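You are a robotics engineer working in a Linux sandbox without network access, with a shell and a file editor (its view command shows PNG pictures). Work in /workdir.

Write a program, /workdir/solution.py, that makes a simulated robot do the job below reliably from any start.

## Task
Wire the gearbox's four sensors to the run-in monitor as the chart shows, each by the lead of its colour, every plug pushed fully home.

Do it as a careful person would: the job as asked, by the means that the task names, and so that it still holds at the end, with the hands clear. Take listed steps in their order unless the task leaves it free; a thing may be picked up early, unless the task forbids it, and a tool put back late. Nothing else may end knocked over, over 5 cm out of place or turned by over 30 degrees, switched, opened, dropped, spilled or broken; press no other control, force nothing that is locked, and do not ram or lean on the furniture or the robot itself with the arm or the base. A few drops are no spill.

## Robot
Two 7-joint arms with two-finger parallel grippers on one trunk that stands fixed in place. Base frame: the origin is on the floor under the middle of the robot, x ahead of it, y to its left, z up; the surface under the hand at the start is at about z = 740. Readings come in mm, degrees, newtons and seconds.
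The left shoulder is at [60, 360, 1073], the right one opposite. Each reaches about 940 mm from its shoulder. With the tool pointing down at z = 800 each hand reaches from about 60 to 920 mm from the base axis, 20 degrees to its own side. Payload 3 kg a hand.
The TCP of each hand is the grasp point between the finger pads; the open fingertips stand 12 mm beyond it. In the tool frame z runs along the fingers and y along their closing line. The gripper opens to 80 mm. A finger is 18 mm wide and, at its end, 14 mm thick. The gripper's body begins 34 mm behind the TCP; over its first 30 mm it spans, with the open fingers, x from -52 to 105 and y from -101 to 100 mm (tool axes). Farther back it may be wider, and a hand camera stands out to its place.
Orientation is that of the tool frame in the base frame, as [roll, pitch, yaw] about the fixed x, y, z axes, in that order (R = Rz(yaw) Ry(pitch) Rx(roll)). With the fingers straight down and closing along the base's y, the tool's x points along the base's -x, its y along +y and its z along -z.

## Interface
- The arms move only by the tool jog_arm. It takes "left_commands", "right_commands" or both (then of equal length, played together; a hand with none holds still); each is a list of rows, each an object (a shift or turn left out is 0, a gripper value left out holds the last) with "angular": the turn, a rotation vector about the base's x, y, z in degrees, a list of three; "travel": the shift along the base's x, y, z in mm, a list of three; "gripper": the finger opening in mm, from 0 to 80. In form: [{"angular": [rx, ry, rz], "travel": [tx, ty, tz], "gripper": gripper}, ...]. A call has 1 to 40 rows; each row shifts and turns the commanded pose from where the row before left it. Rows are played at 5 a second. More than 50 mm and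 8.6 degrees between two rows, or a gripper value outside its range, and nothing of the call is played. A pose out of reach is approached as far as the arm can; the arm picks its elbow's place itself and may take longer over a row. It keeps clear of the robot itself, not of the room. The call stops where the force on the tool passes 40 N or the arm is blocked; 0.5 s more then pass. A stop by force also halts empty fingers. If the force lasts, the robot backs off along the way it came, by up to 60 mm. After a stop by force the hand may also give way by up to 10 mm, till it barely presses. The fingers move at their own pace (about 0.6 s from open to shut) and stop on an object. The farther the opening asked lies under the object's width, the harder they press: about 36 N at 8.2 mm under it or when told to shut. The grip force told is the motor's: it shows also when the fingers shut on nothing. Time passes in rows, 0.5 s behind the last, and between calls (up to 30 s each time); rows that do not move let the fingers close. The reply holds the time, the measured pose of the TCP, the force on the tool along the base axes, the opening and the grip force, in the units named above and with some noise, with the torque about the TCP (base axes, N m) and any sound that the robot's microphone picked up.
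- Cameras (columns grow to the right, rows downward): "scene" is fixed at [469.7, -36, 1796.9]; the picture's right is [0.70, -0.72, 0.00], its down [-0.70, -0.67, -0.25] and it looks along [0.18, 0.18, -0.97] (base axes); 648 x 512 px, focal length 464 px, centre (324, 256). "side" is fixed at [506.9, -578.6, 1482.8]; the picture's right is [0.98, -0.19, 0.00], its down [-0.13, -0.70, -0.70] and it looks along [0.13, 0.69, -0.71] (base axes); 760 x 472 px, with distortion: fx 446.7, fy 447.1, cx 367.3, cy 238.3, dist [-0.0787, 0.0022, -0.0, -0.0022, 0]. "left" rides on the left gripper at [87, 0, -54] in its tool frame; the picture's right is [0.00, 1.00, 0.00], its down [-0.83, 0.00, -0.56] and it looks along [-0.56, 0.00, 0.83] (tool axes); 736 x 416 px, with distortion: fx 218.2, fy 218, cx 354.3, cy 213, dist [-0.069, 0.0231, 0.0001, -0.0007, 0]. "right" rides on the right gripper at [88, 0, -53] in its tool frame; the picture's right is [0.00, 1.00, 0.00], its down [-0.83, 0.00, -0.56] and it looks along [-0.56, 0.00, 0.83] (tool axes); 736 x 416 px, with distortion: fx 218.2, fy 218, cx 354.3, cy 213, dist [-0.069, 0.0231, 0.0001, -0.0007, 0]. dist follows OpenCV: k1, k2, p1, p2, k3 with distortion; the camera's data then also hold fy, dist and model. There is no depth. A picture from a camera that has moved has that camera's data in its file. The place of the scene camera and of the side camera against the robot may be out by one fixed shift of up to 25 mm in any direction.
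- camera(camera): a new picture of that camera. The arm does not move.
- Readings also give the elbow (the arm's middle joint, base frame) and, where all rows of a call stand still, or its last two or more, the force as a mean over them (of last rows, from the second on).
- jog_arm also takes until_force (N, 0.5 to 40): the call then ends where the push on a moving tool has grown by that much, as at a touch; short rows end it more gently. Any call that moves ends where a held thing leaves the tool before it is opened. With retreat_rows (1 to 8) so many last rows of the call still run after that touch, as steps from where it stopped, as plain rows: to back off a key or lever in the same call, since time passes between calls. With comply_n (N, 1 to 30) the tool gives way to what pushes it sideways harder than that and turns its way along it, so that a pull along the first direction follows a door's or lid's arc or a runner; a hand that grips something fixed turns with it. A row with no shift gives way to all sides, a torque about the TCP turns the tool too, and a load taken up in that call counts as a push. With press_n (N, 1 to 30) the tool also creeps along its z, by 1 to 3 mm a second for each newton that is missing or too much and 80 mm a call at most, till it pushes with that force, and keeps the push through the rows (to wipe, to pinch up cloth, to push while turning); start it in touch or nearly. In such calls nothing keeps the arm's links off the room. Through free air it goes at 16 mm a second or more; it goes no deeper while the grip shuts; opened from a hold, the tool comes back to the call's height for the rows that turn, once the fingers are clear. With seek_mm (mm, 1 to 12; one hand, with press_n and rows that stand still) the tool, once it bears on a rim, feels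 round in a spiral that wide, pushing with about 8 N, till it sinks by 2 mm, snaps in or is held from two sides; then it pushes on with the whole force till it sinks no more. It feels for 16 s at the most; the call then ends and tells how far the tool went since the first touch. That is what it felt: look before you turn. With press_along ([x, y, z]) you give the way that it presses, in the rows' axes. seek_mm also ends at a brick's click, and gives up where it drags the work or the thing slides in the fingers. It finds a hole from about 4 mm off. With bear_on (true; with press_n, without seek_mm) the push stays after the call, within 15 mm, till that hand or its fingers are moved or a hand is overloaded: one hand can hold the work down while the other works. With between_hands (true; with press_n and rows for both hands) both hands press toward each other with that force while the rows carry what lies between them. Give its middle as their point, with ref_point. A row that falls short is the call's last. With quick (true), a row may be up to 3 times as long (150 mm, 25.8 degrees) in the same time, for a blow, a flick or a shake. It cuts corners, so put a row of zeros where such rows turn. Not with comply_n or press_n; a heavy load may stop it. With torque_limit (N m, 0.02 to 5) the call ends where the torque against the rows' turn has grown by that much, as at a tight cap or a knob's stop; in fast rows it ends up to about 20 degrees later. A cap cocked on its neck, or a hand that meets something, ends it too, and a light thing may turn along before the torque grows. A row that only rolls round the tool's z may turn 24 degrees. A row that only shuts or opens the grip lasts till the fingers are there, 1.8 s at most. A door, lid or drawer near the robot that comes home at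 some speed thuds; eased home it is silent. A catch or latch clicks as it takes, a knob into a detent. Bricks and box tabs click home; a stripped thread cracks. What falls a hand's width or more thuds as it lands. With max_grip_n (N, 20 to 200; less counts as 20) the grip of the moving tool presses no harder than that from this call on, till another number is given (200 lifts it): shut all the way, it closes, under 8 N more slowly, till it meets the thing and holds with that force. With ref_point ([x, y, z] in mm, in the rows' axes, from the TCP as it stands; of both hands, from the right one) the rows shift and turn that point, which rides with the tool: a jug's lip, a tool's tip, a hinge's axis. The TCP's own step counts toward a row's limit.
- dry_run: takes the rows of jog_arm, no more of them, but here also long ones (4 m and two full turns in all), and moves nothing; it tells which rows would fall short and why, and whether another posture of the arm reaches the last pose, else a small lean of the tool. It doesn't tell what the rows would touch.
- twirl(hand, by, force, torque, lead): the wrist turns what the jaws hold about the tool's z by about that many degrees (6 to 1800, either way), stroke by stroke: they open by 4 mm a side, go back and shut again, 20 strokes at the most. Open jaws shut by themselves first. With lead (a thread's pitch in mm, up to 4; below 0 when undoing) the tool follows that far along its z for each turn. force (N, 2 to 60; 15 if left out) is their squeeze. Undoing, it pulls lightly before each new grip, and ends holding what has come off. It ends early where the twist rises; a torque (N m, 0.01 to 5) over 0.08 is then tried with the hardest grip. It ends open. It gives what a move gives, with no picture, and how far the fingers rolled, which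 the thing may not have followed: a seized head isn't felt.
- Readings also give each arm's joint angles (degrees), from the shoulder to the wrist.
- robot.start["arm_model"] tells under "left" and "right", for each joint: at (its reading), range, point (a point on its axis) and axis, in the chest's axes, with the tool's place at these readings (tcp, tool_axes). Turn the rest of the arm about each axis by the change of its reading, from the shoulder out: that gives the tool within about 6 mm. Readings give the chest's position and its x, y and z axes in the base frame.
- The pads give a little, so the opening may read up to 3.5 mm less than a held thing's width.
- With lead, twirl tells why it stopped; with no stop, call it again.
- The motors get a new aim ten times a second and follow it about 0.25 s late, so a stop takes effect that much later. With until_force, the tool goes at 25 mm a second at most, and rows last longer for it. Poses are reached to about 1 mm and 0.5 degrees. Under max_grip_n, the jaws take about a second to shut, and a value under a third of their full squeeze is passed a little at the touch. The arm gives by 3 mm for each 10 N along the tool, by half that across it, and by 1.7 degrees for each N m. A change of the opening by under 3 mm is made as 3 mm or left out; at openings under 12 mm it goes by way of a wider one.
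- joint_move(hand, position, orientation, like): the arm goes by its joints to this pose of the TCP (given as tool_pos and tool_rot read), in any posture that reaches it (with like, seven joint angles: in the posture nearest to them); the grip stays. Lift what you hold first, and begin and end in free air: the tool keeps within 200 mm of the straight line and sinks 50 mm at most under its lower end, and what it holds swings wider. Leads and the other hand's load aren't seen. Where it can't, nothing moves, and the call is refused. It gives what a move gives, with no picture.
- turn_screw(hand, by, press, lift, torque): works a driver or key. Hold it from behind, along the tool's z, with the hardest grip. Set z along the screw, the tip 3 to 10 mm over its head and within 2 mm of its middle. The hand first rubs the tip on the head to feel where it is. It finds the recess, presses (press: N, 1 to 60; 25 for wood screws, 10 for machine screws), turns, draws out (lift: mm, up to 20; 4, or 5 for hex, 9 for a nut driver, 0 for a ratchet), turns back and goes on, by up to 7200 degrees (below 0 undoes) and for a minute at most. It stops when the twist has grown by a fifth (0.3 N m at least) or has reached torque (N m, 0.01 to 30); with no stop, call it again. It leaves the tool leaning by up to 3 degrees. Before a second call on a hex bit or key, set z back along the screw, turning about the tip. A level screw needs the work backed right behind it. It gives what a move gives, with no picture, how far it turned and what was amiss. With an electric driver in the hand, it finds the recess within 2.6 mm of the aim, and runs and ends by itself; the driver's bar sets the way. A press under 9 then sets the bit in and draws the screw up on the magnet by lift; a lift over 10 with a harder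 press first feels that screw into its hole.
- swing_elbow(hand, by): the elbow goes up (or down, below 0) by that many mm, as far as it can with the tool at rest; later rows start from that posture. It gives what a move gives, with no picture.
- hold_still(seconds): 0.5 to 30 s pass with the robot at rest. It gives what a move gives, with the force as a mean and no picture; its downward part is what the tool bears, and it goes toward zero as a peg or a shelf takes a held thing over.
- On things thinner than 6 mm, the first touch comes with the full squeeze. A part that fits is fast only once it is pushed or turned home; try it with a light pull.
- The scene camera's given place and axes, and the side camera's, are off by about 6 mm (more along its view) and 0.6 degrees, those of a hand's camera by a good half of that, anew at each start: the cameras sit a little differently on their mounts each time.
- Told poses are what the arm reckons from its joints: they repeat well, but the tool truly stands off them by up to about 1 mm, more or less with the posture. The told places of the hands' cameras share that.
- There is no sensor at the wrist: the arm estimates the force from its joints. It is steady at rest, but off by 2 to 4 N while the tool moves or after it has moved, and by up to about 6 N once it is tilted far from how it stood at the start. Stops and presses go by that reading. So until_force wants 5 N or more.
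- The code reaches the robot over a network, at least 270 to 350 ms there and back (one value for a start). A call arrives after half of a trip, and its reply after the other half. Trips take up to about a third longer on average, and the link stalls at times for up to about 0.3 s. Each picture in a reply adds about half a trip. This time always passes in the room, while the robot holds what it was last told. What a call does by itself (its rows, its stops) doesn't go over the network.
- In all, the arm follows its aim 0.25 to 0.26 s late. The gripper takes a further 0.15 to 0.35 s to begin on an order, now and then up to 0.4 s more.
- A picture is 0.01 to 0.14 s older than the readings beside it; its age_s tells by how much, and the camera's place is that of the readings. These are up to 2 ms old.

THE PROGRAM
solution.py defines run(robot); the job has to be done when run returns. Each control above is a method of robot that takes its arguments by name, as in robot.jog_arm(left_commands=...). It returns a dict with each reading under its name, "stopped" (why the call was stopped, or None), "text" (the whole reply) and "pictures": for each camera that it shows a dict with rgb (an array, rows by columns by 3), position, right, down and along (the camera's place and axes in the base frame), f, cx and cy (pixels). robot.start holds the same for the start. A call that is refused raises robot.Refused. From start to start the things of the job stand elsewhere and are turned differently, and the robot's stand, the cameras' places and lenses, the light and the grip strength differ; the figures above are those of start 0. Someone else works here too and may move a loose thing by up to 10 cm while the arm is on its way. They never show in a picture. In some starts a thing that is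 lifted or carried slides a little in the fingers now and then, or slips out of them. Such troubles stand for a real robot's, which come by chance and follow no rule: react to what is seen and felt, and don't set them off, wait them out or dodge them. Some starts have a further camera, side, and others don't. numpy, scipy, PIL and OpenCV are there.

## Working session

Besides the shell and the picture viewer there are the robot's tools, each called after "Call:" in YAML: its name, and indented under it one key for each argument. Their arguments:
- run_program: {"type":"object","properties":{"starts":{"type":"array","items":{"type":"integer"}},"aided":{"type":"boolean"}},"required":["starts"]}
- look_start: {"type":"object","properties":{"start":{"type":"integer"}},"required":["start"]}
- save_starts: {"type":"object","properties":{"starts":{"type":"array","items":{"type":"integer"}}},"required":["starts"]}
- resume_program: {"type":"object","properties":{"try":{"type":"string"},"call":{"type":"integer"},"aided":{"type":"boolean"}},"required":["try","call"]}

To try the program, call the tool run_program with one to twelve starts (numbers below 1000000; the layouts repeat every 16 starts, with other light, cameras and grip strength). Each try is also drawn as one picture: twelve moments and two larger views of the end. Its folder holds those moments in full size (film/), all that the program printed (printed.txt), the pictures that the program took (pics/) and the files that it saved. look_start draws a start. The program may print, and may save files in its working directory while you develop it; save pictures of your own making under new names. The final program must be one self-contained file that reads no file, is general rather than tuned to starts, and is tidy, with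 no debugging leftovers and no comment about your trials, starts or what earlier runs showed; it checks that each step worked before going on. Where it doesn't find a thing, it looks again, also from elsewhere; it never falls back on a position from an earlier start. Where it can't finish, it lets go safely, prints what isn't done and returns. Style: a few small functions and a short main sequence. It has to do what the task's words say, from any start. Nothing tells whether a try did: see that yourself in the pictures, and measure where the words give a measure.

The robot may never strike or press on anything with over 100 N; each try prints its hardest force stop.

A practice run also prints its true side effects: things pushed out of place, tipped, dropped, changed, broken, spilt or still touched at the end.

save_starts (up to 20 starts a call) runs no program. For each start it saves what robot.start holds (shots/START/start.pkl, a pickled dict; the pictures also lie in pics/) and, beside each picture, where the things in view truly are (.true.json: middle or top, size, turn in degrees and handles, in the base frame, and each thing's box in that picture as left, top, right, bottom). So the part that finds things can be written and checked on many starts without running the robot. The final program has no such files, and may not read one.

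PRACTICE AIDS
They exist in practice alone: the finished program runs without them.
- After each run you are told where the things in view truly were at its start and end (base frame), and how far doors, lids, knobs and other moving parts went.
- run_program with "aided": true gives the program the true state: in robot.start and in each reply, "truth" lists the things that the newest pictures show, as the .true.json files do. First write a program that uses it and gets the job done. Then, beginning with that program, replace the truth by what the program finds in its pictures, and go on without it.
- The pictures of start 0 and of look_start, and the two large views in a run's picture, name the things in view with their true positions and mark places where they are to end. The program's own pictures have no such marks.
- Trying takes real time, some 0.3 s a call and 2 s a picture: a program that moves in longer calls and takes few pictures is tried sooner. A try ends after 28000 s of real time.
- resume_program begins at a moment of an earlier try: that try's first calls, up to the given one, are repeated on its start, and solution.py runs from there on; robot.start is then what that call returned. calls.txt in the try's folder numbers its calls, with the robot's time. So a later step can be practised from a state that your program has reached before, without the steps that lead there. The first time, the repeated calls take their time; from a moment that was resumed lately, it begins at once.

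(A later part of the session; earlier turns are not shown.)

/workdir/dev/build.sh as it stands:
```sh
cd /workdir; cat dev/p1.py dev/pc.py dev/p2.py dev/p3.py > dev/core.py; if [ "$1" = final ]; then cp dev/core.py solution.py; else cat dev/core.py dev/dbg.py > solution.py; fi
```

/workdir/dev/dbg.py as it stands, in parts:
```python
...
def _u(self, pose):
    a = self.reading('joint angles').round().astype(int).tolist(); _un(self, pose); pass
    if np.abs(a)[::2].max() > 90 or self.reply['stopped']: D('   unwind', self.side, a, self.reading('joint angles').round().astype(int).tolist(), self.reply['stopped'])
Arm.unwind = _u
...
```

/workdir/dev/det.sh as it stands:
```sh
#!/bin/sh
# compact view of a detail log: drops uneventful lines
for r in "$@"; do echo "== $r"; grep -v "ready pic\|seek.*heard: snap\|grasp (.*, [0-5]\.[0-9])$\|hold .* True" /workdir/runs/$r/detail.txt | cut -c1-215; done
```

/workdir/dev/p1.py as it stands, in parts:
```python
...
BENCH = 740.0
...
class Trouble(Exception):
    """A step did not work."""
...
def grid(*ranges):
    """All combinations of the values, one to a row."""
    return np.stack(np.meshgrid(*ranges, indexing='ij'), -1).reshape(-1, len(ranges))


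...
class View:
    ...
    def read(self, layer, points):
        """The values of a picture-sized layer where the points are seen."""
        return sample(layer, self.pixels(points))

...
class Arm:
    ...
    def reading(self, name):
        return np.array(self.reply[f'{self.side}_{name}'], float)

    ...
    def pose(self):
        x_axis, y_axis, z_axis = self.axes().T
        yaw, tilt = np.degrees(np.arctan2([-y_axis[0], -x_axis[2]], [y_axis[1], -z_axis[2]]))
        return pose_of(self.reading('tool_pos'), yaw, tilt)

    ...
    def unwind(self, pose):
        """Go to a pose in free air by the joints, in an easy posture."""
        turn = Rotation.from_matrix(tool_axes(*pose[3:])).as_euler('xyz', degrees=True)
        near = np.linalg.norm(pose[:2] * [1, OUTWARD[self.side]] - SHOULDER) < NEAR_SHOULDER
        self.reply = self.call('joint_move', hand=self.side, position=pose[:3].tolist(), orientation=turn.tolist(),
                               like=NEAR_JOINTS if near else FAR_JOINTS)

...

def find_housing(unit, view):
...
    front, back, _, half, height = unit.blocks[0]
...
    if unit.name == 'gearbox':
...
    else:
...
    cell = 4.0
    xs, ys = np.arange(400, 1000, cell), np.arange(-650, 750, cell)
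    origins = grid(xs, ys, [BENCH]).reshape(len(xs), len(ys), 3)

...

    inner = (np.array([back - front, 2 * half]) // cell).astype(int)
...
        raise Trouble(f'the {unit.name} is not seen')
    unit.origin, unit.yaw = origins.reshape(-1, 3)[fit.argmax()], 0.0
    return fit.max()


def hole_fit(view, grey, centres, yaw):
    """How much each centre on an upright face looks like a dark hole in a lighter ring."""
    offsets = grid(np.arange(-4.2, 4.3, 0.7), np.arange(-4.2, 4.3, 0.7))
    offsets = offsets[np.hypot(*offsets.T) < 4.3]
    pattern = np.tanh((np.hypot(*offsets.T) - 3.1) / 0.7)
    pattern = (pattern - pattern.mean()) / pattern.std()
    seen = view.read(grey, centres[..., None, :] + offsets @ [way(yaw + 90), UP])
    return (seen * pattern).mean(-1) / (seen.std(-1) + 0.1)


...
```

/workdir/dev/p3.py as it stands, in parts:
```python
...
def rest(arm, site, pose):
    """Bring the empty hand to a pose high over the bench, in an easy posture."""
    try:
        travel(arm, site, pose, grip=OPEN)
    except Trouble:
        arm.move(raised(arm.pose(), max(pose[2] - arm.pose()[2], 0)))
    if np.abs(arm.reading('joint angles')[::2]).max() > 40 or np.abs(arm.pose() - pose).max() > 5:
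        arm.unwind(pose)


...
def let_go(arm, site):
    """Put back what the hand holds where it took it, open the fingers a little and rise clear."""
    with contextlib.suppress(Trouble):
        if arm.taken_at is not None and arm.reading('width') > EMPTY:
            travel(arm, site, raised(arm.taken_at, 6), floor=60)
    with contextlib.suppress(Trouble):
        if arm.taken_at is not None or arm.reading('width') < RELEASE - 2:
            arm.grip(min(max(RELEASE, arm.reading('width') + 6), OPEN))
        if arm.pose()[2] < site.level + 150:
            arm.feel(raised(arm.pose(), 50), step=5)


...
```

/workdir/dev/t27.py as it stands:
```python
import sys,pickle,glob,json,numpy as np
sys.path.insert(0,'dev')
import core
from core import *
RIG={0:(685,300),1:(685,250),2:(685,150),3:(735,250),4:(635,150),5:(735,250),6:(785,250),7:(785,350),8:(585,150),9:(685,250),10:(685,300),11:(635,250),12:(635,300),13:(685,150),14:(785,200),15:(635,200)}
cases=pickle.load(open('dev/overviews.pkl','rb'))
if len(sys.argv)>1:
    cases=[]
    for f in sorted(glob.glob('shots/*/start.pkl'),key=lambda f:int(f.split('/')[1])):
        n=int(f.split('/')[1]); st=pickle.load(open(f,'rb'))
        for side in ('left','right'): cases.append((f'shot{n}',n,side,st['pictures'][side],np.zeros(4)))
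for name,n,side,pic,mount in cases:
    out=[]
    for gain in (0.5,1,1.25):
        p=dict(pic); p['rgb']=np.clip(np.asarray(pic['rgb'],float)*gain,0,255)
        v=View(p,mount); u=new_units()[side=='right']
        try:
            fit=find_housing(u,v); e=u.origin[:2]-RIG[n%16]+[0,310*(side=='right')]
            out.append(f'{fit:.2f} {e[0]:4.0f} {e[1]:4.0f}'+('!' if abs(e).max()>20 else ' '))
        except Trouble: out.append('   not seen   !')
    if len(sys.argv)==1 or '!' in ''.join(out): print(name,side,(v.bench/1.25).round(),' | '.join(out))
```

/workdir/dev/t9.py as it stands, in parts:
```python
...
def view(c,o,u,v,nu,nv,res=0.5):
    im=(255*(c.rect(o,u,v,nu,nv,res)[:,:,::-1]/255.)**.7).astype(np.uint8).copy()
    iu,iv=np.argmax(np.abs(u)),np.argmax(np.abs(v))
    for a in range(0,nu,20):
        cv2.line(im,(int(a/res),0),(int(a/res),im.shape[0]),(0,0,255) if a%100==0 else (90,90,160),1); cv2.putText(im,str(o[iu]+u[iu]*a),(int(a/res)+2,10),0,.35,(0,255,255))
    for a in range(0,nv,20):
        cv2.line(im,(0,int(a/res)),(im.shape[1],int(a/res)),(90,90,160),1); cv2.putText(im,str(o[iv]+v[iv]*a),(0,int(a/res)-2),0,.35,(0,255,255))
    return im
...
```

View /workdir/v/a.png

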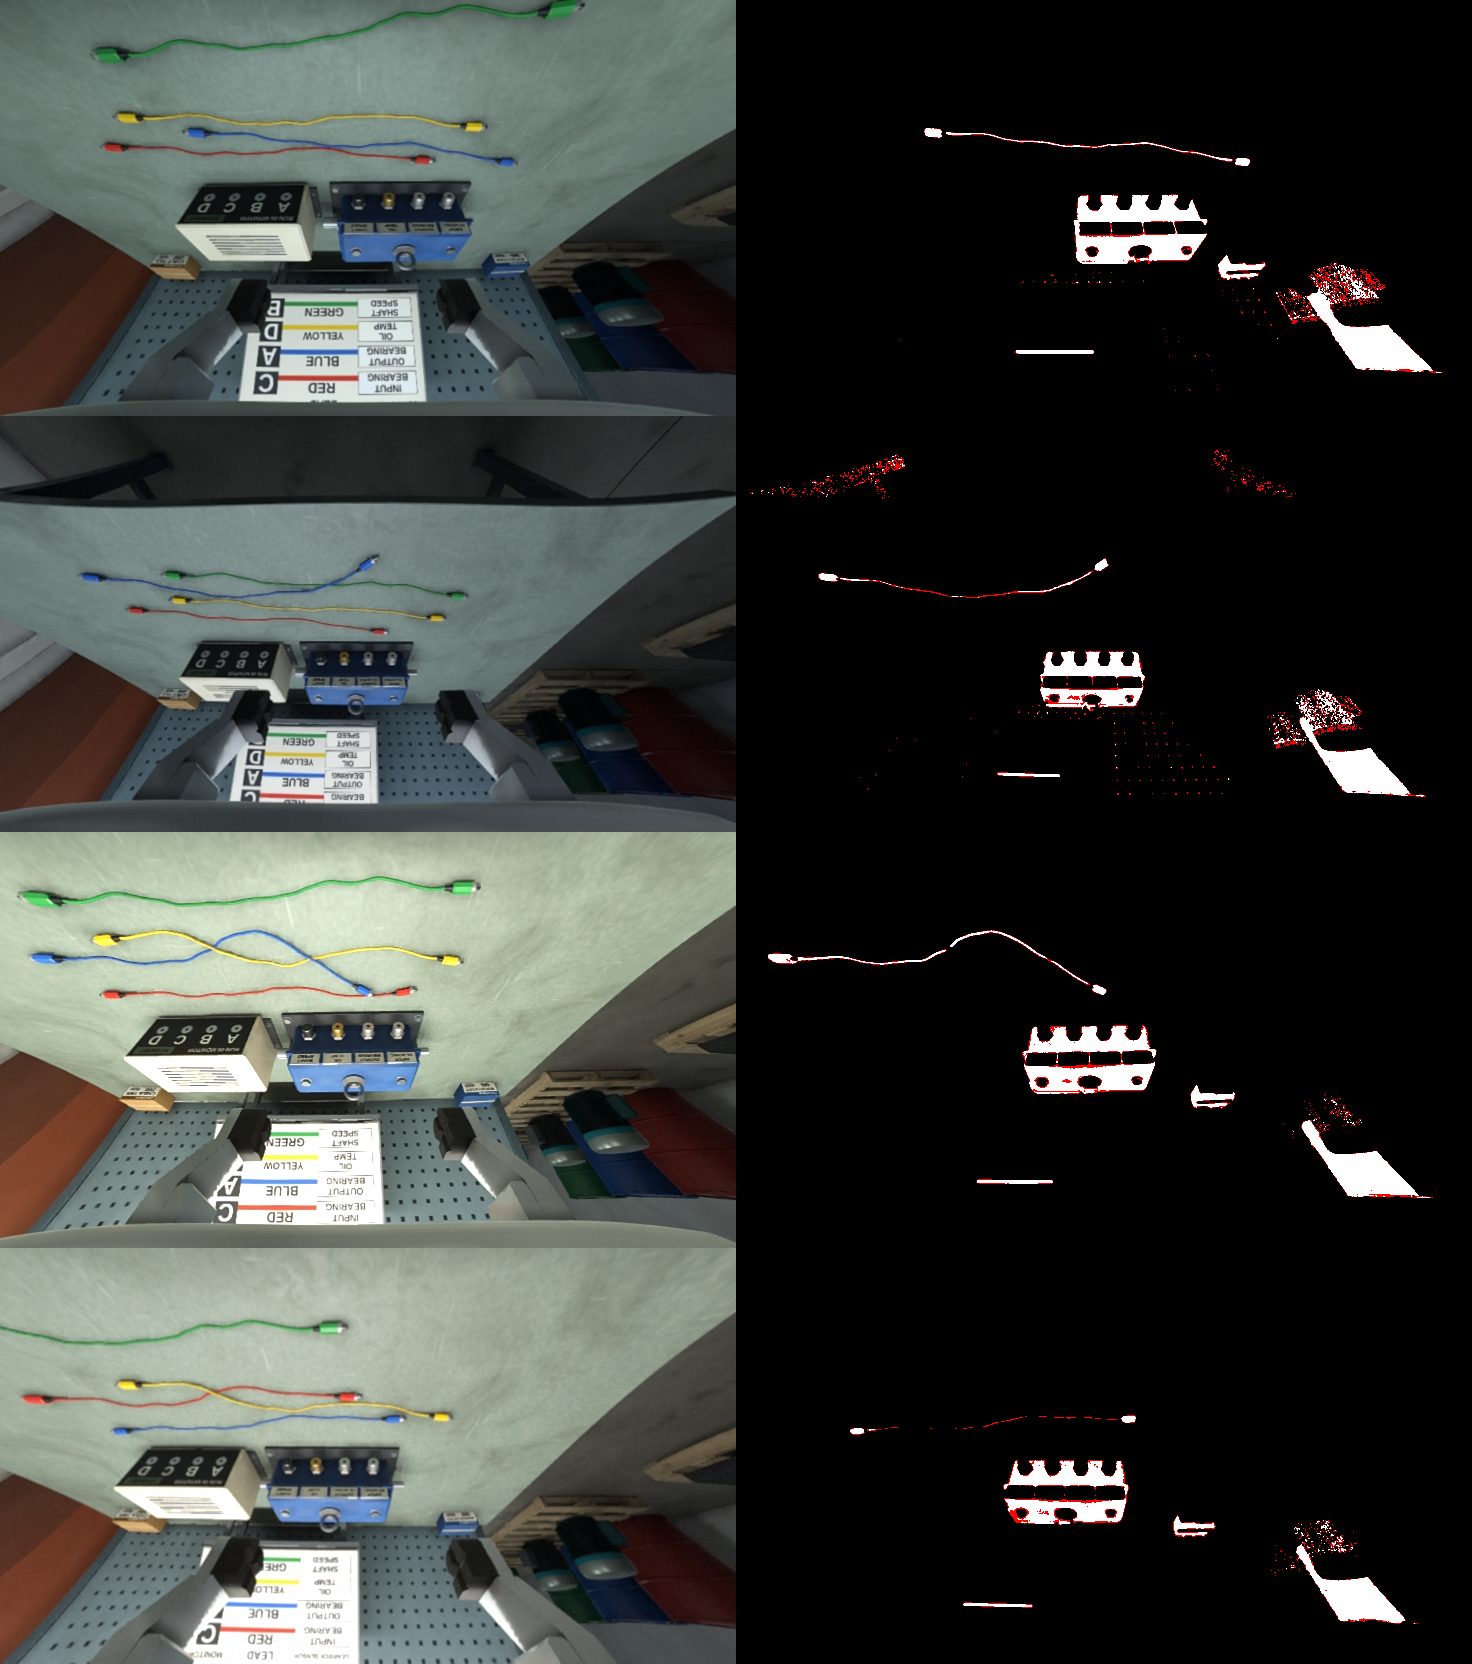

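```bash
cd /workdir; python - <<'E'
p='dev/p1.py'; s=open(p).read()
a=s.index('def find_housing'); b=s.index('def hole_fit')
s=s[:a]+'''def find_housing(unit, view):
    """Place the unit roughly by its top and front: the gearbox's are blue, the monitor's pale and dark."""
    front, back, _, half, height = unit.blocks[0]
    red, green, blue = np.moveaxis(view.rgb / view.bench, -1, 0)
    if unit.name == 'gearbox':
        top = face = (blue > 1.25 * green) & (blue > 1.6 * red)
    else:
        top, face = red > min(1.25, 250 / view.bench[0]), red + green + blue < 1.65
    cell = 4.0
    xs, ys = np.arange(400, 1000, cell), np.arange(-650, 750, cell)
    origins = grid(xs, ys, [BENCH]).reshape(len(xs), len(ys), 3)

    def count(mask, depth, up, size):
        seen = view.read(mask.astype(float), origins + [depth, 0, up])
        return ndimage.uniform_filter(seen, size, mode='constant') * np.prod(size)

    inner = (np.array([back - front, 2 * half]) // cell).astype(int)
    inside, wider = (count(top, (front + back) / 2, height, size) for size in (inner, inner + 12))
    fit = inside / inner.prod() - (wider - inside) / ((inner + 12).prod() - inner.prod())
    fit *= np.mean([count(face, front, up, (1, inner[1])) for up in (20, 30, 60, 75, 85)], 0) / inner[1]
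    if fit.max() < 0.25:
        raise Trouble(f'the {unit.name} is not seen')
    unit.origin, unit.yaw = origins.reshape(-1, 3)[fit.argmax()], 0.0
    return fit.max()


'''+s[b:]
open(p,'w').write(s)
E
sh dev/build.sh; python dev/t27.py; sed -i "s/if len(sys.argv)==1 or '!' in ''.join(out)/if len(sys.argv)==1 or '!' in ''.join(out) or min(float(o[:4]) for o in out)<0.5/" dev/t27.py;  python dev/t27.py s
```

```text
024_start76 left [118. 137. 130.] 0.59   -3   -6  | 0.59   -3   -6  | 0.59   -3   -6 
024_start76 right [124. 138. 125.] 0.77  -11   -8  | 0.77  -11   -8  | 0.77  -11   -8 
024_start78 left [114. 130. 127.] 0.45    3    2  | 0.45    3    2  | 0.45    3    2 
024_start78 right [132. 147. 143.] 0.79   -1    0  | 0.78   -1    0  | 0.78   -1    0 
024_start79 left [193. 205. 179.] 0.59   -3    2  | 0.59   -3    2  | 0.58   -3    2 
024_start79 right [190. 201. 177.] 0.75   -3   -4  | 0.75   -3   -4  | 0.81    1   -4 
024_start79 right [200. 205. 187.] 0.75   -3    0  | 0.75   -3    0  | 0.72   -3   -4 
024_start79 right [191. 202. 179.] 0.74   -3   -4  | 0.75   -3   -4  | 0.79    1   -4 
024_start79 right [193. 205. 180.] 0.74    1   -4  | 0.74    1   -4  | 0.78    1   -4 
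024_start82 left [170. 181. 163.] 0.54    3    0  | 0.53    3    0  | 0.53    3    0 
024_start82 right [167. 166. 142.] 0.74   -9   -2  | 0.76   -9   -2  | 0.81   -9   -2 
024_start82 right [176. 174. 148.] 0.75   -5    2  | 0.75   -5    2  | 0.78   -5    2 
024_start82 right [164. 163. 139.] 0.74  -13   -6  | 0.74  -13   -6  | 0.75  -13   -6 
024_start82 right [157. 155. 132.] 0.76   -5   -6  | 0.76   -5   -6  | 0.76   -5   -6 
shot7 right [ 92. 110. 112.] 0.79  -21   -6! | 0.79  -21   -6! | 0.80  -21   -6!
shot8 left [109. 120. 116.] 0.40   -1    0  | 0.39   -1    0  | 0.39   -1    0 
shot12 left [111. 127. 121.] 0.47   -7    2  | 0.47   -7    2  | 0.47   -7    2 
shot22 right [150. 165. 150.] 0.56   -1  -22! | 0.56   -1  -22! | 0.56   -1  -22!
shot23 right [115. 131. 123.] 0.47   -5    2  | 0.47   -5    2  | 0.47   -5    2 
shot24 left [ 99. 114. 117.] 0.35   11    0  | 0.35   11    0  | 0.35   11    0 
shot31 left [113. 127. 116.] 0.42   -3    2  | 0.42   -3    2  | 0.42   -3    2 
shot36 left [117. 129. 113.] 0.47   -7    4  | 0.48   -7    4  | 0.48   -7    4 
shot40 left [84. 89. 85.]    not seen   ! |    not seen   ! |    not seen   !
shot41 left [131. 142. 129.] 0.46   -5    4  | 0.46   -5    4  | 0.46   -5    4 
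shot43 left [ 96. 107. 104.] 0.42    5    0  | 0.42    5    0  | 0.42    5    0 
shot200 left [125. 126. 115.] 0.29   -5    4  | 0.29   -5    4  | 0.29   -5    4 
shot205 left [111. 124. 118.] 0.32   -5   12  | 0.32   -5   12  | 0.32   -5   12 
shot209 left [134. 130. 106.] 0.46   -5   -4  | 0.46   -5   -4  | 0.46   -5   -4 
shot216 left [110. 124. 126.] 0.31   11    8  | 0.31   11    8  | 0.31   11    8 
```

```bash
cd /workdir; df -h . | tail -1; python - <<'E'
p='dev/p1.py'; s=open(p).read()
s=s.replace("""    return fit.max()
""","")
open(p,'w').write(s)
p='dev/p3.py'; s=open(p).read()
old="""    if np.abs(arm.reading('joint angles')[::2]).max() > 40 or np.abs(arm.pose() - pose).max() > 5:
        arm.unwind(pose)
"""
new="""    with contextlib.suppress(Trouble):
        arm.unwind(pose)
"""
assert old in s
s=s.replace(old,new)
open(p,'w').write(s)
p='dev/dbg.py'; s=open(p).read()
s=s.replace("if np.abs(a)[::2].max() > 90 or self.reply['stopped']","if np.abs(a)[::2].max() > 150 or self.reply['stopped']")
open(p,'w').write(s)
E
sh dev/build.sh; python -c "import ast;ast.parse(open('solution.py').read())"; grep -n EASY_JOINTS solution.py
```

```text
/dev/vda        252G  2.8G   79G   4% /
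```

Call:
run_program:
  starts: [79,82,75,68,72,80,81,83,84,85,87,88]

```text
start 79: the program ran to its end; ended at 710 s after 311 calls; force stops 0; side effects: none; picture: runs/030_start79/film.png
truly, at the start (base frame, mm): red lead middle [582.0, 16.0, 743.0]; red plug middle [583.0, 299.0, 747.0], turned 12.0 degrees; red plug middle [574.0, -268.0, 747.0], turned 0.0 degrees; blue lead middle [504.0, -31.0, 743.0]; blue plug middle [578.0, 222.0, 747.0], turned -32.0 degrees; blue plug middle [502.0, -307.0, 747.0], turned 1.0 degrees; yellow lead middle [498.0, 89.0, 743.0]; yellow plug middle [518.0, 368.0, 747.0], turned -7.0 degrees; yellow plug middle [471.0, -187.0, 747.0], turned 6.0 degrees; green lead middle [417.0, 67.0, 743.0]; green plug middle [412.0, 352.0, 747.0], turned 1.0 degrees; green plug middle [422.0, -218.0, 747.0], turned 1.0 degrees
truly, at the end (base frame, mm): red lead middle [525.0, 76.0, 760.0]; red plug middle [620.0, 290.0, 786.0], turned -90.0 degrees; red plug middle [620.0, -136.0, 786.0], turned 91.0 degrees; blue lead middle [543.0, 69.0, 758.0]; blue plug middle [620.0, 230.0, 786.0], turned 90.0 degrees; blue plug middle [619.0, -32.0, 785.0], turned 92.0 degrees; yellow lead middle [522.0, 21.0, 760.0]; yellow plug middle [620.0, 170.0, 786.0], turned -90.0 degrees; yellow plug middle [620.0, -188.0, 786.0], turned -91.0 degrees; green lead middle [479.0, 13.0, 758.0]; green plug middle [620.0, 110.0, 786.0], turned -90.0 degrees; green plug middle [620.0, -84.0, 786.0], turned 91.0 degrees
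All eight plugs are home.
rm:move bm bg rg m rm gm yg ym rg gg

start 82: the program ran to its end; ended at 695 s after 314 calls; force stops 0; side effects: none; picture: runs/030_start82/film.png
truly, at the start (base frame, mm): red lead middle [558.0, -93.0, 743.0]; red plug middle [555.0, 189.0, 747.0], turned -1.0 degrees; red plug middle [560.0, -376.0, 747.0], turned 1.0 degrees; blue lead middle [619.0, -8.0, 743.0]; blue plug middle [603.0, 276.0, 747.0], turned 4.0 degrees; blue plug middle [634.0, -293.0, 747.0], turned 4.0 degrees; yellow lead middle [567.0, 86.0, 743.0]; yellow plug middle [597.0, 366.0, 747.0], turned -5.0 degrees; yellow plug middle [528.0, -191.0, 747.0], turned 0.0 degrees; green lead middle [453.0, -119.0, 743.0]; green plug middle [445.0, 166.0, 747.0], turned 2.0 degrees; green plug middle [462.0, -403.0, 747.0], turned 2.0 degrees
truly, at the end (base frame, mm): red lead middle [580.0, 17.0, 757.0]; red plug middle [670.0, 240.0, 786.0], turned -90.0 degrees; red plug middle [670.0, -186.0, 786.0], turned 92.0 degrees; blue lead middle [543.0, 31.0, 760.0]; blue plug middle [670.0, 180.0, 786.0], turned -90.0 degrees; blue plug middle [670.0, -82.0, 786.0], turned 91.0 degrees; yellow lead middle [557.0, -44.0, 760.0]; yellow plug middle [670.0, 120.0, 786.0], turned -89.0 degrees; yellow plug middle [670.0, -238.0, 786.0], turned 91.0 degrees; green lead middle [529.0, -30.0, 760.0]; green plug middle [670.0, 60.0, 786.0], turned -89.0 degrees; green plug middle [670.0, -134.0, 786.0], turned 91.0 degrees
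All eight plugs are home.
rg:move bm T bm gg yg bg ym rm rg gm

start 75: the program ran to its end; ended at 846 s after 368 calls; force stops 0; side effects: none; picture: runs/030_start75/film.png
truly, at the start (base frame, mm): red lead middle [581.0, 63.0, 743.0]; red plug middle [584.0, 348.0, 747.0], turned 0.0 degrees; red plug middle [578.0, -221.0, 747.0], turned 0.0 degrees; blue lead middle [480.0, 27.0, 743.0]; blue plug middle [539.0, 303.0, 747.0], turned -7.0 degrees; blue plug middle [439.0, -254.0, 747.0], turned -11.0 degrees; yellow lead middle [495.0, 95.0, 743.0]; yellow plug middle [483.0, 377.0, 747.0], turned 3.0 degrees; yellow plug middle [506.0, -187.0, 747.0], turned 2.0 degrees; green lead middle [361.0, 40.0, 743.0]; green plug middle [366.0, 324.0, 747.0], turned -1.0 degrees; green plug middle [356.0, -245.0, 747.0], turned -1.0 degrees
truly, at the end (base frame, mm): red lead middle [521.0, 126.0, 762.0]; red plug middle [620.0, 340.0, 786.0], turned -89.0 degrees; red plug middle [620.0, -86.0, 786.0], turned 90.0 degrees; blue lead middle [506.0, 138.0, 758.0]; blue plug middle [620.0, 280.0, 786.0], turned -90.0 degrees; blue plug middle [620.0, 18.0, 786.0], turned 91.0 degrees; yellow lead middle [506.0, 51.0, 757.0]; yellow plug middle [620.0, 220.0, 786.0], turned -89.0 degrees; yellow plug middle [620.0, -138.0, 786.0], turned 90.0 degrees; green lead middle [480.0, 74.0, 759.0]; green plug middle [620.0, 160.0, 786.0], turned -89.0 degrees; green plug middle [620.0, -34.0, 786.0], turned 90.0 degrees
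All eight plugs are home.
rg:move T rg:move rm T rm m gg yg bm bg rm rg ym gm

start 68: the program ran to its end; ended at 729 s after 309 calls; force stops 0; side effects: none; picture: runs/030_start68/film.png
truly, at the start (base frame, mm): red lead middle [480.0, -106.0, 743.0]; red plug middle [450.0, 177.0, 747.0], turned 6.0 degrees; red plug middle [509.0, -389.0, 747.0], turned 6.0 degrees; blue lead middle [561.0, -22.0, 743.0]; blue plug middle [521.0, 246.0, 747.0], turned -6.0 degrees; blue plug middle [544.0, -285.0, 747.0], turned -24.0 degrees; yellow lead middle [547.0, 101.0, 743.0]; yellow plug middle [581.0, 383.0, 747.0], turned -7.0 degrees; yellow plug middle [508.0, -181.0, 747.0], turned -7.0 degrees; green lead middle [428.0, -7.0, 743.0]; green plug middle [425.0, 278.0, 747.0], turned 1.0 degrees; green plug middle [431.0, -291.0, 747.0], turned 1.0 degrees
truly, at the end (base frame, mm): red lead middle [521.0, 26.0, 768.0]; red plug middle [620.0, 240.0, 786.0], turned -90.0 degrees; red plug middle [620.0, -186.0, 786.0], turned 91.0 degrees; blue lead middle [488.0, 53.0, 756.0]; blue plug middle [620.0, 180.0, 785.0], turned -86.0 degrees; blue plug middle [620.0, -82.0, 786.0], turned 92.0 degrees; yellow lead middle [512.0, -40.0, 758.0]; yellow plug middle [620.0, 120.0, 786.0], turned -88.0 degrees; yellow plug middle [620.0, -238.0, 786.0], turned -90.0 degrees; green lead middle [482.0, -19.0, 760.0]; green plug middle [620.0, 60.0, 786.0], turned -90.0 degrees; green plug middle [620.0, -134.0, 786.0], turned 90.0 degrees
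All eight plugs are home.
rg:move yg bg bm m bm ym gg gm rm rg

start 72: the program ran to its end; ended at 878 s after 384 calls; force stops 0; side effects: none; picture: runs/030_start72/film.png
truly, at the start (base frame, mm): red lead middle [548.0, -101.0, 743.0]; red plug middle [503.0, 178.0, 747.0], turned 7.0 degrees; red plug middle [603.0, -379.0, 747.0], turned 10.0 degrees; blue lead middle [524.0, 45.0, 743.0]; blue plug middle [536.0, 326.0, 747.0], turned -3.0 degrees; blue plug middle [512.0, -232.0, 747.0], turned 13.0 degrees; yellow lead middle [345.0, -82.0, 743.0]; yellow plug middle [310.0, 190.0, 747.0], turned -5.0 degrees; yellow plug middle [402.0, -355.0, 747.0], turned 8.0 degrees; green lead middle [331.0, -14.0, 743.0]; green plug middle [352.0, 270.0, 747.0], turned -4.0 degrees; green plug middle [304.0, -297.0, 747.0], turned -5.0 degrees
truly, at the end (base frame, mm): red lead middle [478.0, 24.0, 757.0]; red plug middle [570.0, 240.0, 786.0], turned -90.0 degrees; red plug middle [570.0, -186.0, 786.0], turned 90.0 degrees; blue lead middle [436.0, 45.0, 758.0]; blue plug middle [570.0, 180.0, 786.0], turned -90.0 degrees; blue plug middle [570.0, -82.0, 786.0], turned 92.0 degrees; yellow lead middle [451.0, -55.0, 761.0]; yellow plug middle [570.0, 120.0, 786.0], turned -89.0 degrees; yellow plug middle [570.0, -238.0, 786.0], turned 92.0 degrees; green lead middle [430.0, -24.0, 759.0]; green plug middle [570.0, 60.0, 786.0], turned -89.0 degrees; green plug middle [570.0, -134.0, 786.0], turned 91.0 degrees
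All eight plugs are home.
bm rg:move bg:move rm m gg yg rm T gm rm T rm rg bg ym

start 80: the program ran to its end; ended at 818 s after 364 calls; force stops 1, the hardest at 42 N; side effects: none; picture: runs/030_start80/film.png
truly, at the start (base frame, mm): red lead middle [574.0, 76.0, 743.0]; red plug middle [614.0, 358.0, 747.0], turned -8.0 degrees; red plug middle [535.0, -205.0, 747.0], turned -8.0 degrees; blue lead middle [611.0, 174.0, 743.0]; blue plug middle [647.0, 457.0, 747.0], turned -7.0 degrees; blue plug middle [576.0, -108.0, 747.0], turned -7.0 degrees; yellow lead middle [493.0, 22.0, 743.0]; yellow plug middle [535.0, 304.0, 747.0], turned -8.0 degrees; yellow plug middle [451.0, -259.0, 747.0], turned -8.0 degrees; green lead middle [463.0, 125.0, 743.0]; green plug middle [496.0, 408.0, 747.0], turned -6.0 degrees; green plug middle [430.0, -158.0, 747.0], turned -6.0 degrees
truly, at the end (base frame, mm): red lead middle [576.0, 178.0, 758.0]; red plug middle [670.0, 390.0, 786.0], turned -89.0 degrees; red plug middle [670.0, -36.0, 786.0], turned 90.0 degrees; blue lead middle [534.0, 197.0, 757.0]; blue plug middle [670.0, 330.0, 786.0], turned -90.0 degrees; blue plug middle [670.0, 68.0, 786.0], turned 92.0 degrees; yellow lead middle [551.0, 93.0, 763.0]; yellow plug middle [670.0, 270.0, 786.0], turned -89.0 degrees; yellow plug middle [670.0, -88.0, 786.0], turned 92.0 degrees; green lead middle [530.0, 115.0, 758.0]; green plug middle [670.0, 210.0, 786.0], turned -89.0 degrees; green plug middle [670.0, 16.0, 786.0], turned 91.0 degrees
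All eight plugs are home.
yg:move bg:move gg bm T bm rm rg gm ym yg m yg bg

start 81: the program ran to its end; ended at 733 s after 334 calls; force stops 0; side effects: none; picture: runs/030_start81/film.png
truly, at the start (base frame, mm): red lead middle [645.0, 79.0, 743.0]; red plug middle [588.0, 357.0, 747.0], turned 19.0 degrees; red plug middle [671.0, -205.0, 747.0], turned 5.0 degrees; blue lead middle [608.0, 146.0, 743.0]; blue plug middle [641.0, 429.0, 747.0], turned -1.0 degrees; blue plug middle [574.0, -136.0, 747.0], turned -6.0 degrees; yellow lead middle [502.0, 7.0, 743.0]; yellow plug middle [526.0, 291.0, 747.0], turned -4.0 degrees; yellow plug middle [477.0, -277.0, 747.0], turned -5.0 degrees; green lead middle [489.0, 99.0, 743.0]; green plug middle [508.0, 384.0, 747.0], turned -3.0 degrees; green plug middle [469.0, -184.0, 747.0], turned -4.0 degrees
truly, at the end (base frame, mm): red lead middle [579.0, 117.0, 759.0]; red plug middle [670.0, 340.0, 786.0], turned -90.0 degrees; red plug middle [670.0, -86.0, 786.0], turned 90.0 degrees; blue lead middle [557.0, 169.0, 761.0]; blue plug middle [670.0, 280.0, 786.0], turned -90.0 degrees; blue plug middle [670.0, 18.0, 786.0], turned 93.0 degrees; yellow lead middle [557.0, 61.0, 759.0]; yellow plug middle [670.0, 220.0, 786.0], turned -89.0 degrees; yellow plug middle [670.0, -138.0, 786.0], turned 91.0 degrees; green lead middle [547.0, 84.0, 757.0]; green plug middle [670.0, 160.0, 786.0], turned -90.0 degrees; green plug middle [670.0, -34.0, 786.0], turned 91.0 degrees
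All eight plugs are home.
bg:move bm rm m gg rm T gm ym yg rm rg bg

start 83: the program ran to its end; ended at 658 s after 285 calls; force stops 0; side effects: none; picture: runs/030_start83/film.png
truly, at the start (base frame, mm): red lead middle [662.0, -1.0, 743.0]; red plug middle [657.0, 284.0, 747.0], turned 2.0 degrees; red plug middle [668.0, -285.0, 747.0], turned 1.0 degrees; blue lead middle [564.0, 0.0, 743.0]; blue plug middle [608.0, 281.0, 747.0], turned -8.0 degrees; blue plug middle [521.0, -281.0, 747.0], turned -8.0 degrees; yellow lead middle [514.0, 6.0, 743.0]; yellow plug middle [622.0, 261.0, 748.0], turned -43.0 degrees; yellow plug middle [455.0, -272.0, 747.0], turned -11.0 degrees; green lead middle [558.0, 181.0, 743.0]; green plug middle [581.0, 465.0, 747.0], turned -4.0 degrees; green plug middle [535.0, -103.0, 747.0], turned -4.0 degrees
truly, at the end (base frame, mm): red lead middle [623.0, 124.0, 764.0]; red plug middle [720.0, 340.0, 786.0], turned -90.0 degrees; red plug middle [720.0, -86.0, 786.0], turned 90.0 degrees; blue lead middle [602.0, 110.0, 757.0]; blue plug middle [720.0, 280.0, 786.0], turned -89.0 degrees; blue plug middle [720.0, 17.0, 786.0], turned 95.0 degrees; yellow lead middle [601.0, 41.0, 758.0]; yellow plug middle [720.0, 220.0, 786.0], turned -89.0 degrees; yellow plug middle [720.0, -138.0, 786.0], turned 91.0 degrees; green lead middle [607.0, 116.0, 761.0]; green plug middle [720.0, 160.0, 786.0], turned -89.0 degrees; green plug middle [720.0, -34.0, 786.0], turned 91.0 degrees
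All eight plugs are home.
rg:move bm gm rm ym yg bg rg gg

start 84: the program ran to its end; ended at 704 s after 309 calls; force stops 0; side effects: none; picture: runs/030_start84/film.png
truly, at the start (base frame, mm): red lead middle [480.0, -106.0, 743.0]; red plug middle [450.0, 177.0, 747.0], turned 6.0 degrees; red plug middle [509.0, -389.0, 747.0], turned 6.0 degrees; blue lead middle [561.0, -22.0, 743.0]; blue plug middle [521.0, 246.0, 747.0], turned -6.0 degrees; blue plug middle [544.0, -285.0, 747.0], turned -24.0 degrees; yellow lead middle [547.0, 101.0, 743.0]; yellow plug middle [581.0, 383.0, 747.0], turned -7.0 degrees; yellow plug middle [508.0, -181.0, 747.0], turned -7.0 degrees; green lead middle [428.0, -7.0, 743.0]; green plug middle [425.0, 278.0, 747.0], turned 1.0 degrees; green plug middle [431.0, -291.0, 747.0], turned 1.0 degrees
truly, at the end (base frame, mm): red lead middle [521.0, 26.0, 768.0]; red plug middle [620.0, 240.0, 785.0], turned -87.0 degrees; red plug middle [620.0, -186.0, 786.0], turned 90.0 degrees; blue lead middle [488.0, 50.0, 756.0]; blue plug middle [620.0, 180.0, 786.0], turned -88.0 degrees; blue plug middle [619.0, -83.0, 785.0], turned 96.0 degrees; yellow lead middle [511.0, -38.0, 760.0]; yellow plug middle [620.0, 120.0, 786.0], turned -89.0 degrees; yellow plug middle [620.0, -238.0, 786.0], turned -90.0 degrees; green lead middle [481.0, -19.0, 759.0]; green plug middle [620.0, 60.0, 786.0], turned -87.0 degrees; green plug middle [620.0, -134.0, 786.0], turned 91.0 degrees
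All eight plugs are home.
rg:move yg bg bm m bm ym gg gm rm rg

start 85: the program ran to its end; ended at 788 s after 372 calls; force stops 1, the hardest at 60 N; side effects: none; picture: runs/030_start85/film.png
truly, at the start (base frame, mm): red lead middle [680.0, 25.0, 743.0]; red plug middle [664.0, 309.0, 747.0], turned 3.0 degrees; red plug middle [694.0, -259.0, 747.0], turned 3.0 degrees; blue lead middle [633.0, 37.0, 743.0]; blue plug middle [629.0, 319.0, 747.0], turned -1.0 degrees; blue plug middle [632.0, -246.0, 747.0], turned 0.0 degrees; yellow lead middle [584.0, 35.0, 743.0]; yellow plug middle [577.0, 320.0, 747.0], turned 2.0 degrees; yellow plug middle [591.0, -250.0, 747.0], turned 2.0 degrees; green lead middle [647.0, 182.0, 744.0]; green plug middle [680.0, 460.0, 747.0], turned -9.0 degrees; green plug middle [602.0, -95.0, 747.0], turned -7.0 degrees
truly, at the end (base frame, mm): red lead middle [654.0, 119.0, 758.0]; red plug middle [720.0, 340.0, 786.0], turned -90.0 degrees; red plug middle [718.0, -86.0, 786.0], turned 88.0 degrees; blue lead middle [638.0, 85.0, 755.0]; blue plug middle [720.0, 280.0, 786.0], turned -87.0 degrees; blue plug middle [720.0, 18.0, 786.0], turned 90.0 degrees; yellow lead middle [603.0, 45.0, 766.0]; yellow plug middle [720.0, 220.0, 786.0], turned -91.0 degrees; yellow plug middle [719.0, -137.0, 785.0], turned -92.0 degrees; green lead middle [631.0, 144.0, 765.0]; green plug middle [719.0, 160.0, 785.0], turned -87.0 degrees; green plug middle [719.0, -34.0, 786.0], turned -90.0 degrees
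All eight plugs are home.
gg gm rm m yg rm rg m T T bm T rg m bm bg ym rg

start 87: the program ran to its end; ended at 868 s after 357 calls; force stops 1, the hardest at 42 N; side effects: none; picture: runs/030_start87/film.png
truly, at the start (base frame, mm): red lead middle [774.0, 85.0, 743.0]; red plug middle [752.0, 369.0, 747.0], turned 5.0 degrees; red plug middle [795.0, -199.0, 747.0], turned 5.0 degrees; blue lead middle [683.0, 98.0, 743.0]; blue plug middle [725.0, 376.0, 747.0], turned -10.0 degrees; blue plug middle [663.0, -185.0, 747.0], turned -5.0 degrees; yellow lead middle [694.0, 253.0, 743.0]; yellow plug middle [632.0, 530.0, 747.0], turned 13.0 degrees; yellow plug middle [757.0, -25.0, 747.0], turned 13.0 degrees; green lead middle [552.0, 232.0, 743.0]; green plug middle [495.0, 511.0, 747.0], turned 12.0 degrees; green plug middle [610.0, -46.0, 747.0], turned 12.0 degrees
truly, at the end (base frame, mm): red lead middle [688.0, 218.0, 760.0]; red plug middle [770.0, 440.0, 786.0], turned -90.0 degrees; red plug middle [770.0, 14.0, 786.0], turned 90.0 degrees; blue lead middle [668.0, 234.0, 758.0]; blue plug middle [770.0, 380.0, 785.0], turned -89.0 degrees; blue plug middle [770.0, 118.0, 786.0], turned 91.0 degrees; yellow lead middle [653.0, 147.0, 758.0]; yellow plug middle [770.0, 320.0, 786.0], turned -89.0 degrees; yellow plug middle [770.0, -38.0, 786.0], turned 90.0 degrees; green lead middle [637.0, 199.0, 759.0]; green plug middle [770.0, 260.0, 786.0], turned -88.0 degrees; green plug middle [770.0, 66.0, 786.0], turned 91.0 degrees
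All eight plugs are home.
bg:move rg:drag rg:move ym:move yg gg gm bm bg rm rg ym

start 88: the program ran to its end; ended at 825 s after 342 calls; force stops 0; side effects: none; picture: runs/030_start88/film.png
truly, at the start (base frame, mm): red lead middle [548.0, -101.0, 743.0]; red plug middle [503.0, 178.0, 747.0], turned 7.0 degrees; red plug middle [603.0, -379.0, 747.0], turned 10.0 degrees; blue lead middle [524.0, 45.0, 743.0]; blue plug middle [536.0, 327.0, 747.0], turned -3.0 degrees; blue plug middle [512.0, -232.0, 747.0], turned 13.0 degrees; yellow lead middle [345.0, -82.0, 743.0]; yellow plug middle [310.0, 190.0, 747.0], turned -5.0 degrees; yellow plug middle [402.0, -355.0, 747.0], turned 8.0 degrees; green lead middle [331.0, -14.0, 743.0]; green plug middle [352.0, 270.0, 747.0], turned -4.0 degrees; green plug middle [304.0, -296.0, 747.0], turned -5.0 degrees
truly, at the end (base frame, mm): red lead middle [473.0, 32.0, 757.0]; red plug middle [570.0, 240.0, 786.0], turned -88.0 degrees; red plug middle [570.0, -186.0, 786.0], turned -93.0 degrees; blue lead middle [439.0, 47.0, 758.0]; blue plug middle [570.0, 180.0, 786.0], turned -90.0 degrees; blue plug middle [570.0, -82.0, 786.0], turned 91.0 degrees; yellow lead middle [452.0, -54.0, 762.0]; yellow plug middle [569.0, 120.0, 786.0], turned -89.0 degrees; yellow plug middle [569.0, -238.0, 787.0], turned 81.0 degrees; green lead middle [430.0, -24.0, 759.0]; green plug middle [570.0, 60.0, 786.0], turned -89.0 degrees; green plug middle [570.0, -134.0, 786.0], turned 91.0 degrees
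All eight plugs are home.
rg:move bg:move bm rm m gg yg rg rm gm bg ym
```

```bash
cd /workdir; grep -c "heard: snap" runs/030_start*/detail.txt; grep -n "pop\|thud" runs/030_start*/detail.txt | cut -c1-200; sh dev/det.sh 030_start85; tail -12 runs/030_start88/detail.txt | cut -c1-220
```

```text
runs/030_start68/detail.txt:8
runs/030_start72/detail.txt:8
runs/030_start75/detail.txt:8
runs/030_start79/detail.txt:8
runs/030_start80/detail.txt:8
runs/030_start81/detail.txt:8
runs/030_start82/detail.txt:8
runs/030_start83/detail.txt:8
runs/030_start84/detail.txt:8
runs/030_start85/detail.txt:8
runs/030_start87/detail.txt:8
runs/030_start88/detail.txt:8
== 030_start85
   chart [('red', 0), ('red', 2), ('yellow', 2), ('yellow', 3), ('green', 3), ('green', 1), ('blue', 1), ('blue', 0)] [-33.9  12.7  36.8 112.3  -7.1  69.8   5.7]
t=72.0 pic15 rg[-72,60]93 rm[-42,201]-86 yg[-159,70]92 ym[-144,191]-88 gg[-57,211]81 gm[-134,35]-96 bg[-108,69]91 bm[-103,188]-90
  -> plug gg
t=139.8 pic18 rg[-72,59]93 rm[-42,201]-86 yg[-159,70]91 ym[-144,191]-89 gm[-135,34]-104 bg[-108,70]91 bm[-104,188]-90
  -> plug gm
   grasp ([-11.0, 0.0, 8.192304845413265, 0.0, 30.0], 12.5)
t=198.3 pic21 rg[-72,60]95 rm[-42,201]-87 yg[-178,65]96 ym[-106,99]-148 bg[-107,69]90 bm[-104,187]-91
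  -> plug rm
   grasp ([-9.0, 0.0, 8.192304845413265, 70.0, 30.0], 6.3)
   hold [ 9.   0.  -9.3] False 11.3
   laid [-170,131] [758.3 -90.   30.1]
t=253.5 pic24 rg[-70,31]96 rm[-187,170]-120 yg[-178,65]96 ym[-119,93]-137 bg[-108,69]91 bm[-104,188]-92
  -> plug yg
t=313.1 pic27 rg[-70,31]95 rm[-187,171]-120 ym[-119,93]-136 bg[-108,70]89 bm[-104,188]-92
  -> plug rm
t=376.9 pic30 rg[-76,30]97 ym[-114,87]-143 bg[-107,70]87 bm[-104,188]-92
  -> plug rg
   grasp ([-3.0, 0.0, 9.3, 240.0, 0.0], 24.6)
   hold [-3.  0. -9.] False 12.8
     jog l 402.8 12 [632.5 293.6 800.3 -47.    0.3] [ 5.1 -2.1  0.8] 12.8 ['stopped in row 5: force rose']
   TROUBLE the left arm stopped in row 5 (left hand): the force on the tool changed by as much as was asked; the commande
     jog l 421.0 None [646.6 295.9 930.7  -0.7  -2.1] [ 3.2 -1.7 -6.2] 79.9 ['stopped in row 4: force passed its limit at 60 N (the readings are from after the stop)']
   TROUBLE the left arm stopped in row 4 (left hand): the force on the tool passed its limit at 60 N (the readings are fr
   inspect pic34 rm:-1.2 yg:-1.0 gg:-0.5 gm:-0.6
t=443.1 pic36 rg[-78,31]137 ym[-110,83]-147 bg[-107,71]88 bm[-103,187]-92
  -> plug bm
   TROUBLE the blue plug for socket 1 of the monitor is not lying as it was seen
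   inspect pic39 rm:-0.8 yg:-1.3 gg:-0.3 gm:-0.3
t=487.7 pic41 rg[-77,31]136 ym[-109,83]-145 bg[-107,70]89 bm[-104,187]-94
  -> plug rg
   grasp ([-3.0, 0.0, 8.192304845413265, 180.0, 30.0], 25.2)
   hold [-3.  0. -8.] False 13.0
   laid [-159,97] [756.5 -90.1  20. ]
t=537.6 pic44 rg[-159,113]99 ym[-111,80]-145 bg[-108,69]89 bm[-104,187]-93
  -> plug bm
   grasp ([-9.0, 0.0, 8.192304845413265, 40.0, 30.0], 12.8)
t=602.3 pic47 rg[-158,110]104 ym[-168,35]-165 bg[-109,53]93
  -> plug bg
t=658.8 pic50 rg[-159,110]104 ym[-172,29]-153
  -> plug ym
     jog r 707.8 seek [ 704.  -136.1  794.    -2.7   28. ] [-3.5 -1.   0.4] 12.8 ['went [4.3, 2.1, 0.6]', 'stopped in row 5: sank']
     jog r 710.9 36 [ 708.1 -136.5  793.7   -2.7   27. ] [-7.9 -2.8  2.4] 12.8 ['heard: snap', 'stopped in row 12: force rose']
t=728.5 pic53 rg[-159,110]104
  -> plug rg
   inspect pic56 rg:-0.9 rm:-0.4 yg:-0.6 ym:-0.1 gg:0.7 gm:-0.3 bg:-0.4 bm:-1.2
t=684.7 pic42 ym[-183,195]-82 bg[-111,172]98
  -> plug bg
   grasp ([-11.0, 0.0, 7.65449273936192, 0.0, 20.0], 0.0)
   hold [11.   0.  -7.8] True 13.0
     jog l 729.3 seek [557.9 179.8 794.1  -0.1  17.9] [-0.5  0.9  1.8] 13.0 ['went [7.8, 0.2, 1.1]', 'heard: snap', 'stopped in row 5: sank']
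t=747.3 pic45 ym[-183,195]-82
  -> plug ym
   grasp ([-11.0, 0.0, 8.192304845413265, 0.0, 30.0], 0.5)
   hold [11.   0.  -8.7] True 13.0
     jog r 800.9 seek [ 558.6 -238.1  796.7   -0.5   27.4] [-0.8 -1.6  0.5] 13.0 ['went [3.8, 0.6, 2.5]', 'stopped in row 5: sank']
     jog r 804.0 36 [ 562.5 -238.3  796.4   -0.3   27.1] [-5.4 -0.7  2.2] 13.0 ['heard: snap', 'stopped in row 11: force rose']
   inspect pic48 rg:0.3 rm:-2.6 yg:0.4 ym:-3.2 gg:0.2 gm:-2.5 bg:0.1 bm:-3.0
```

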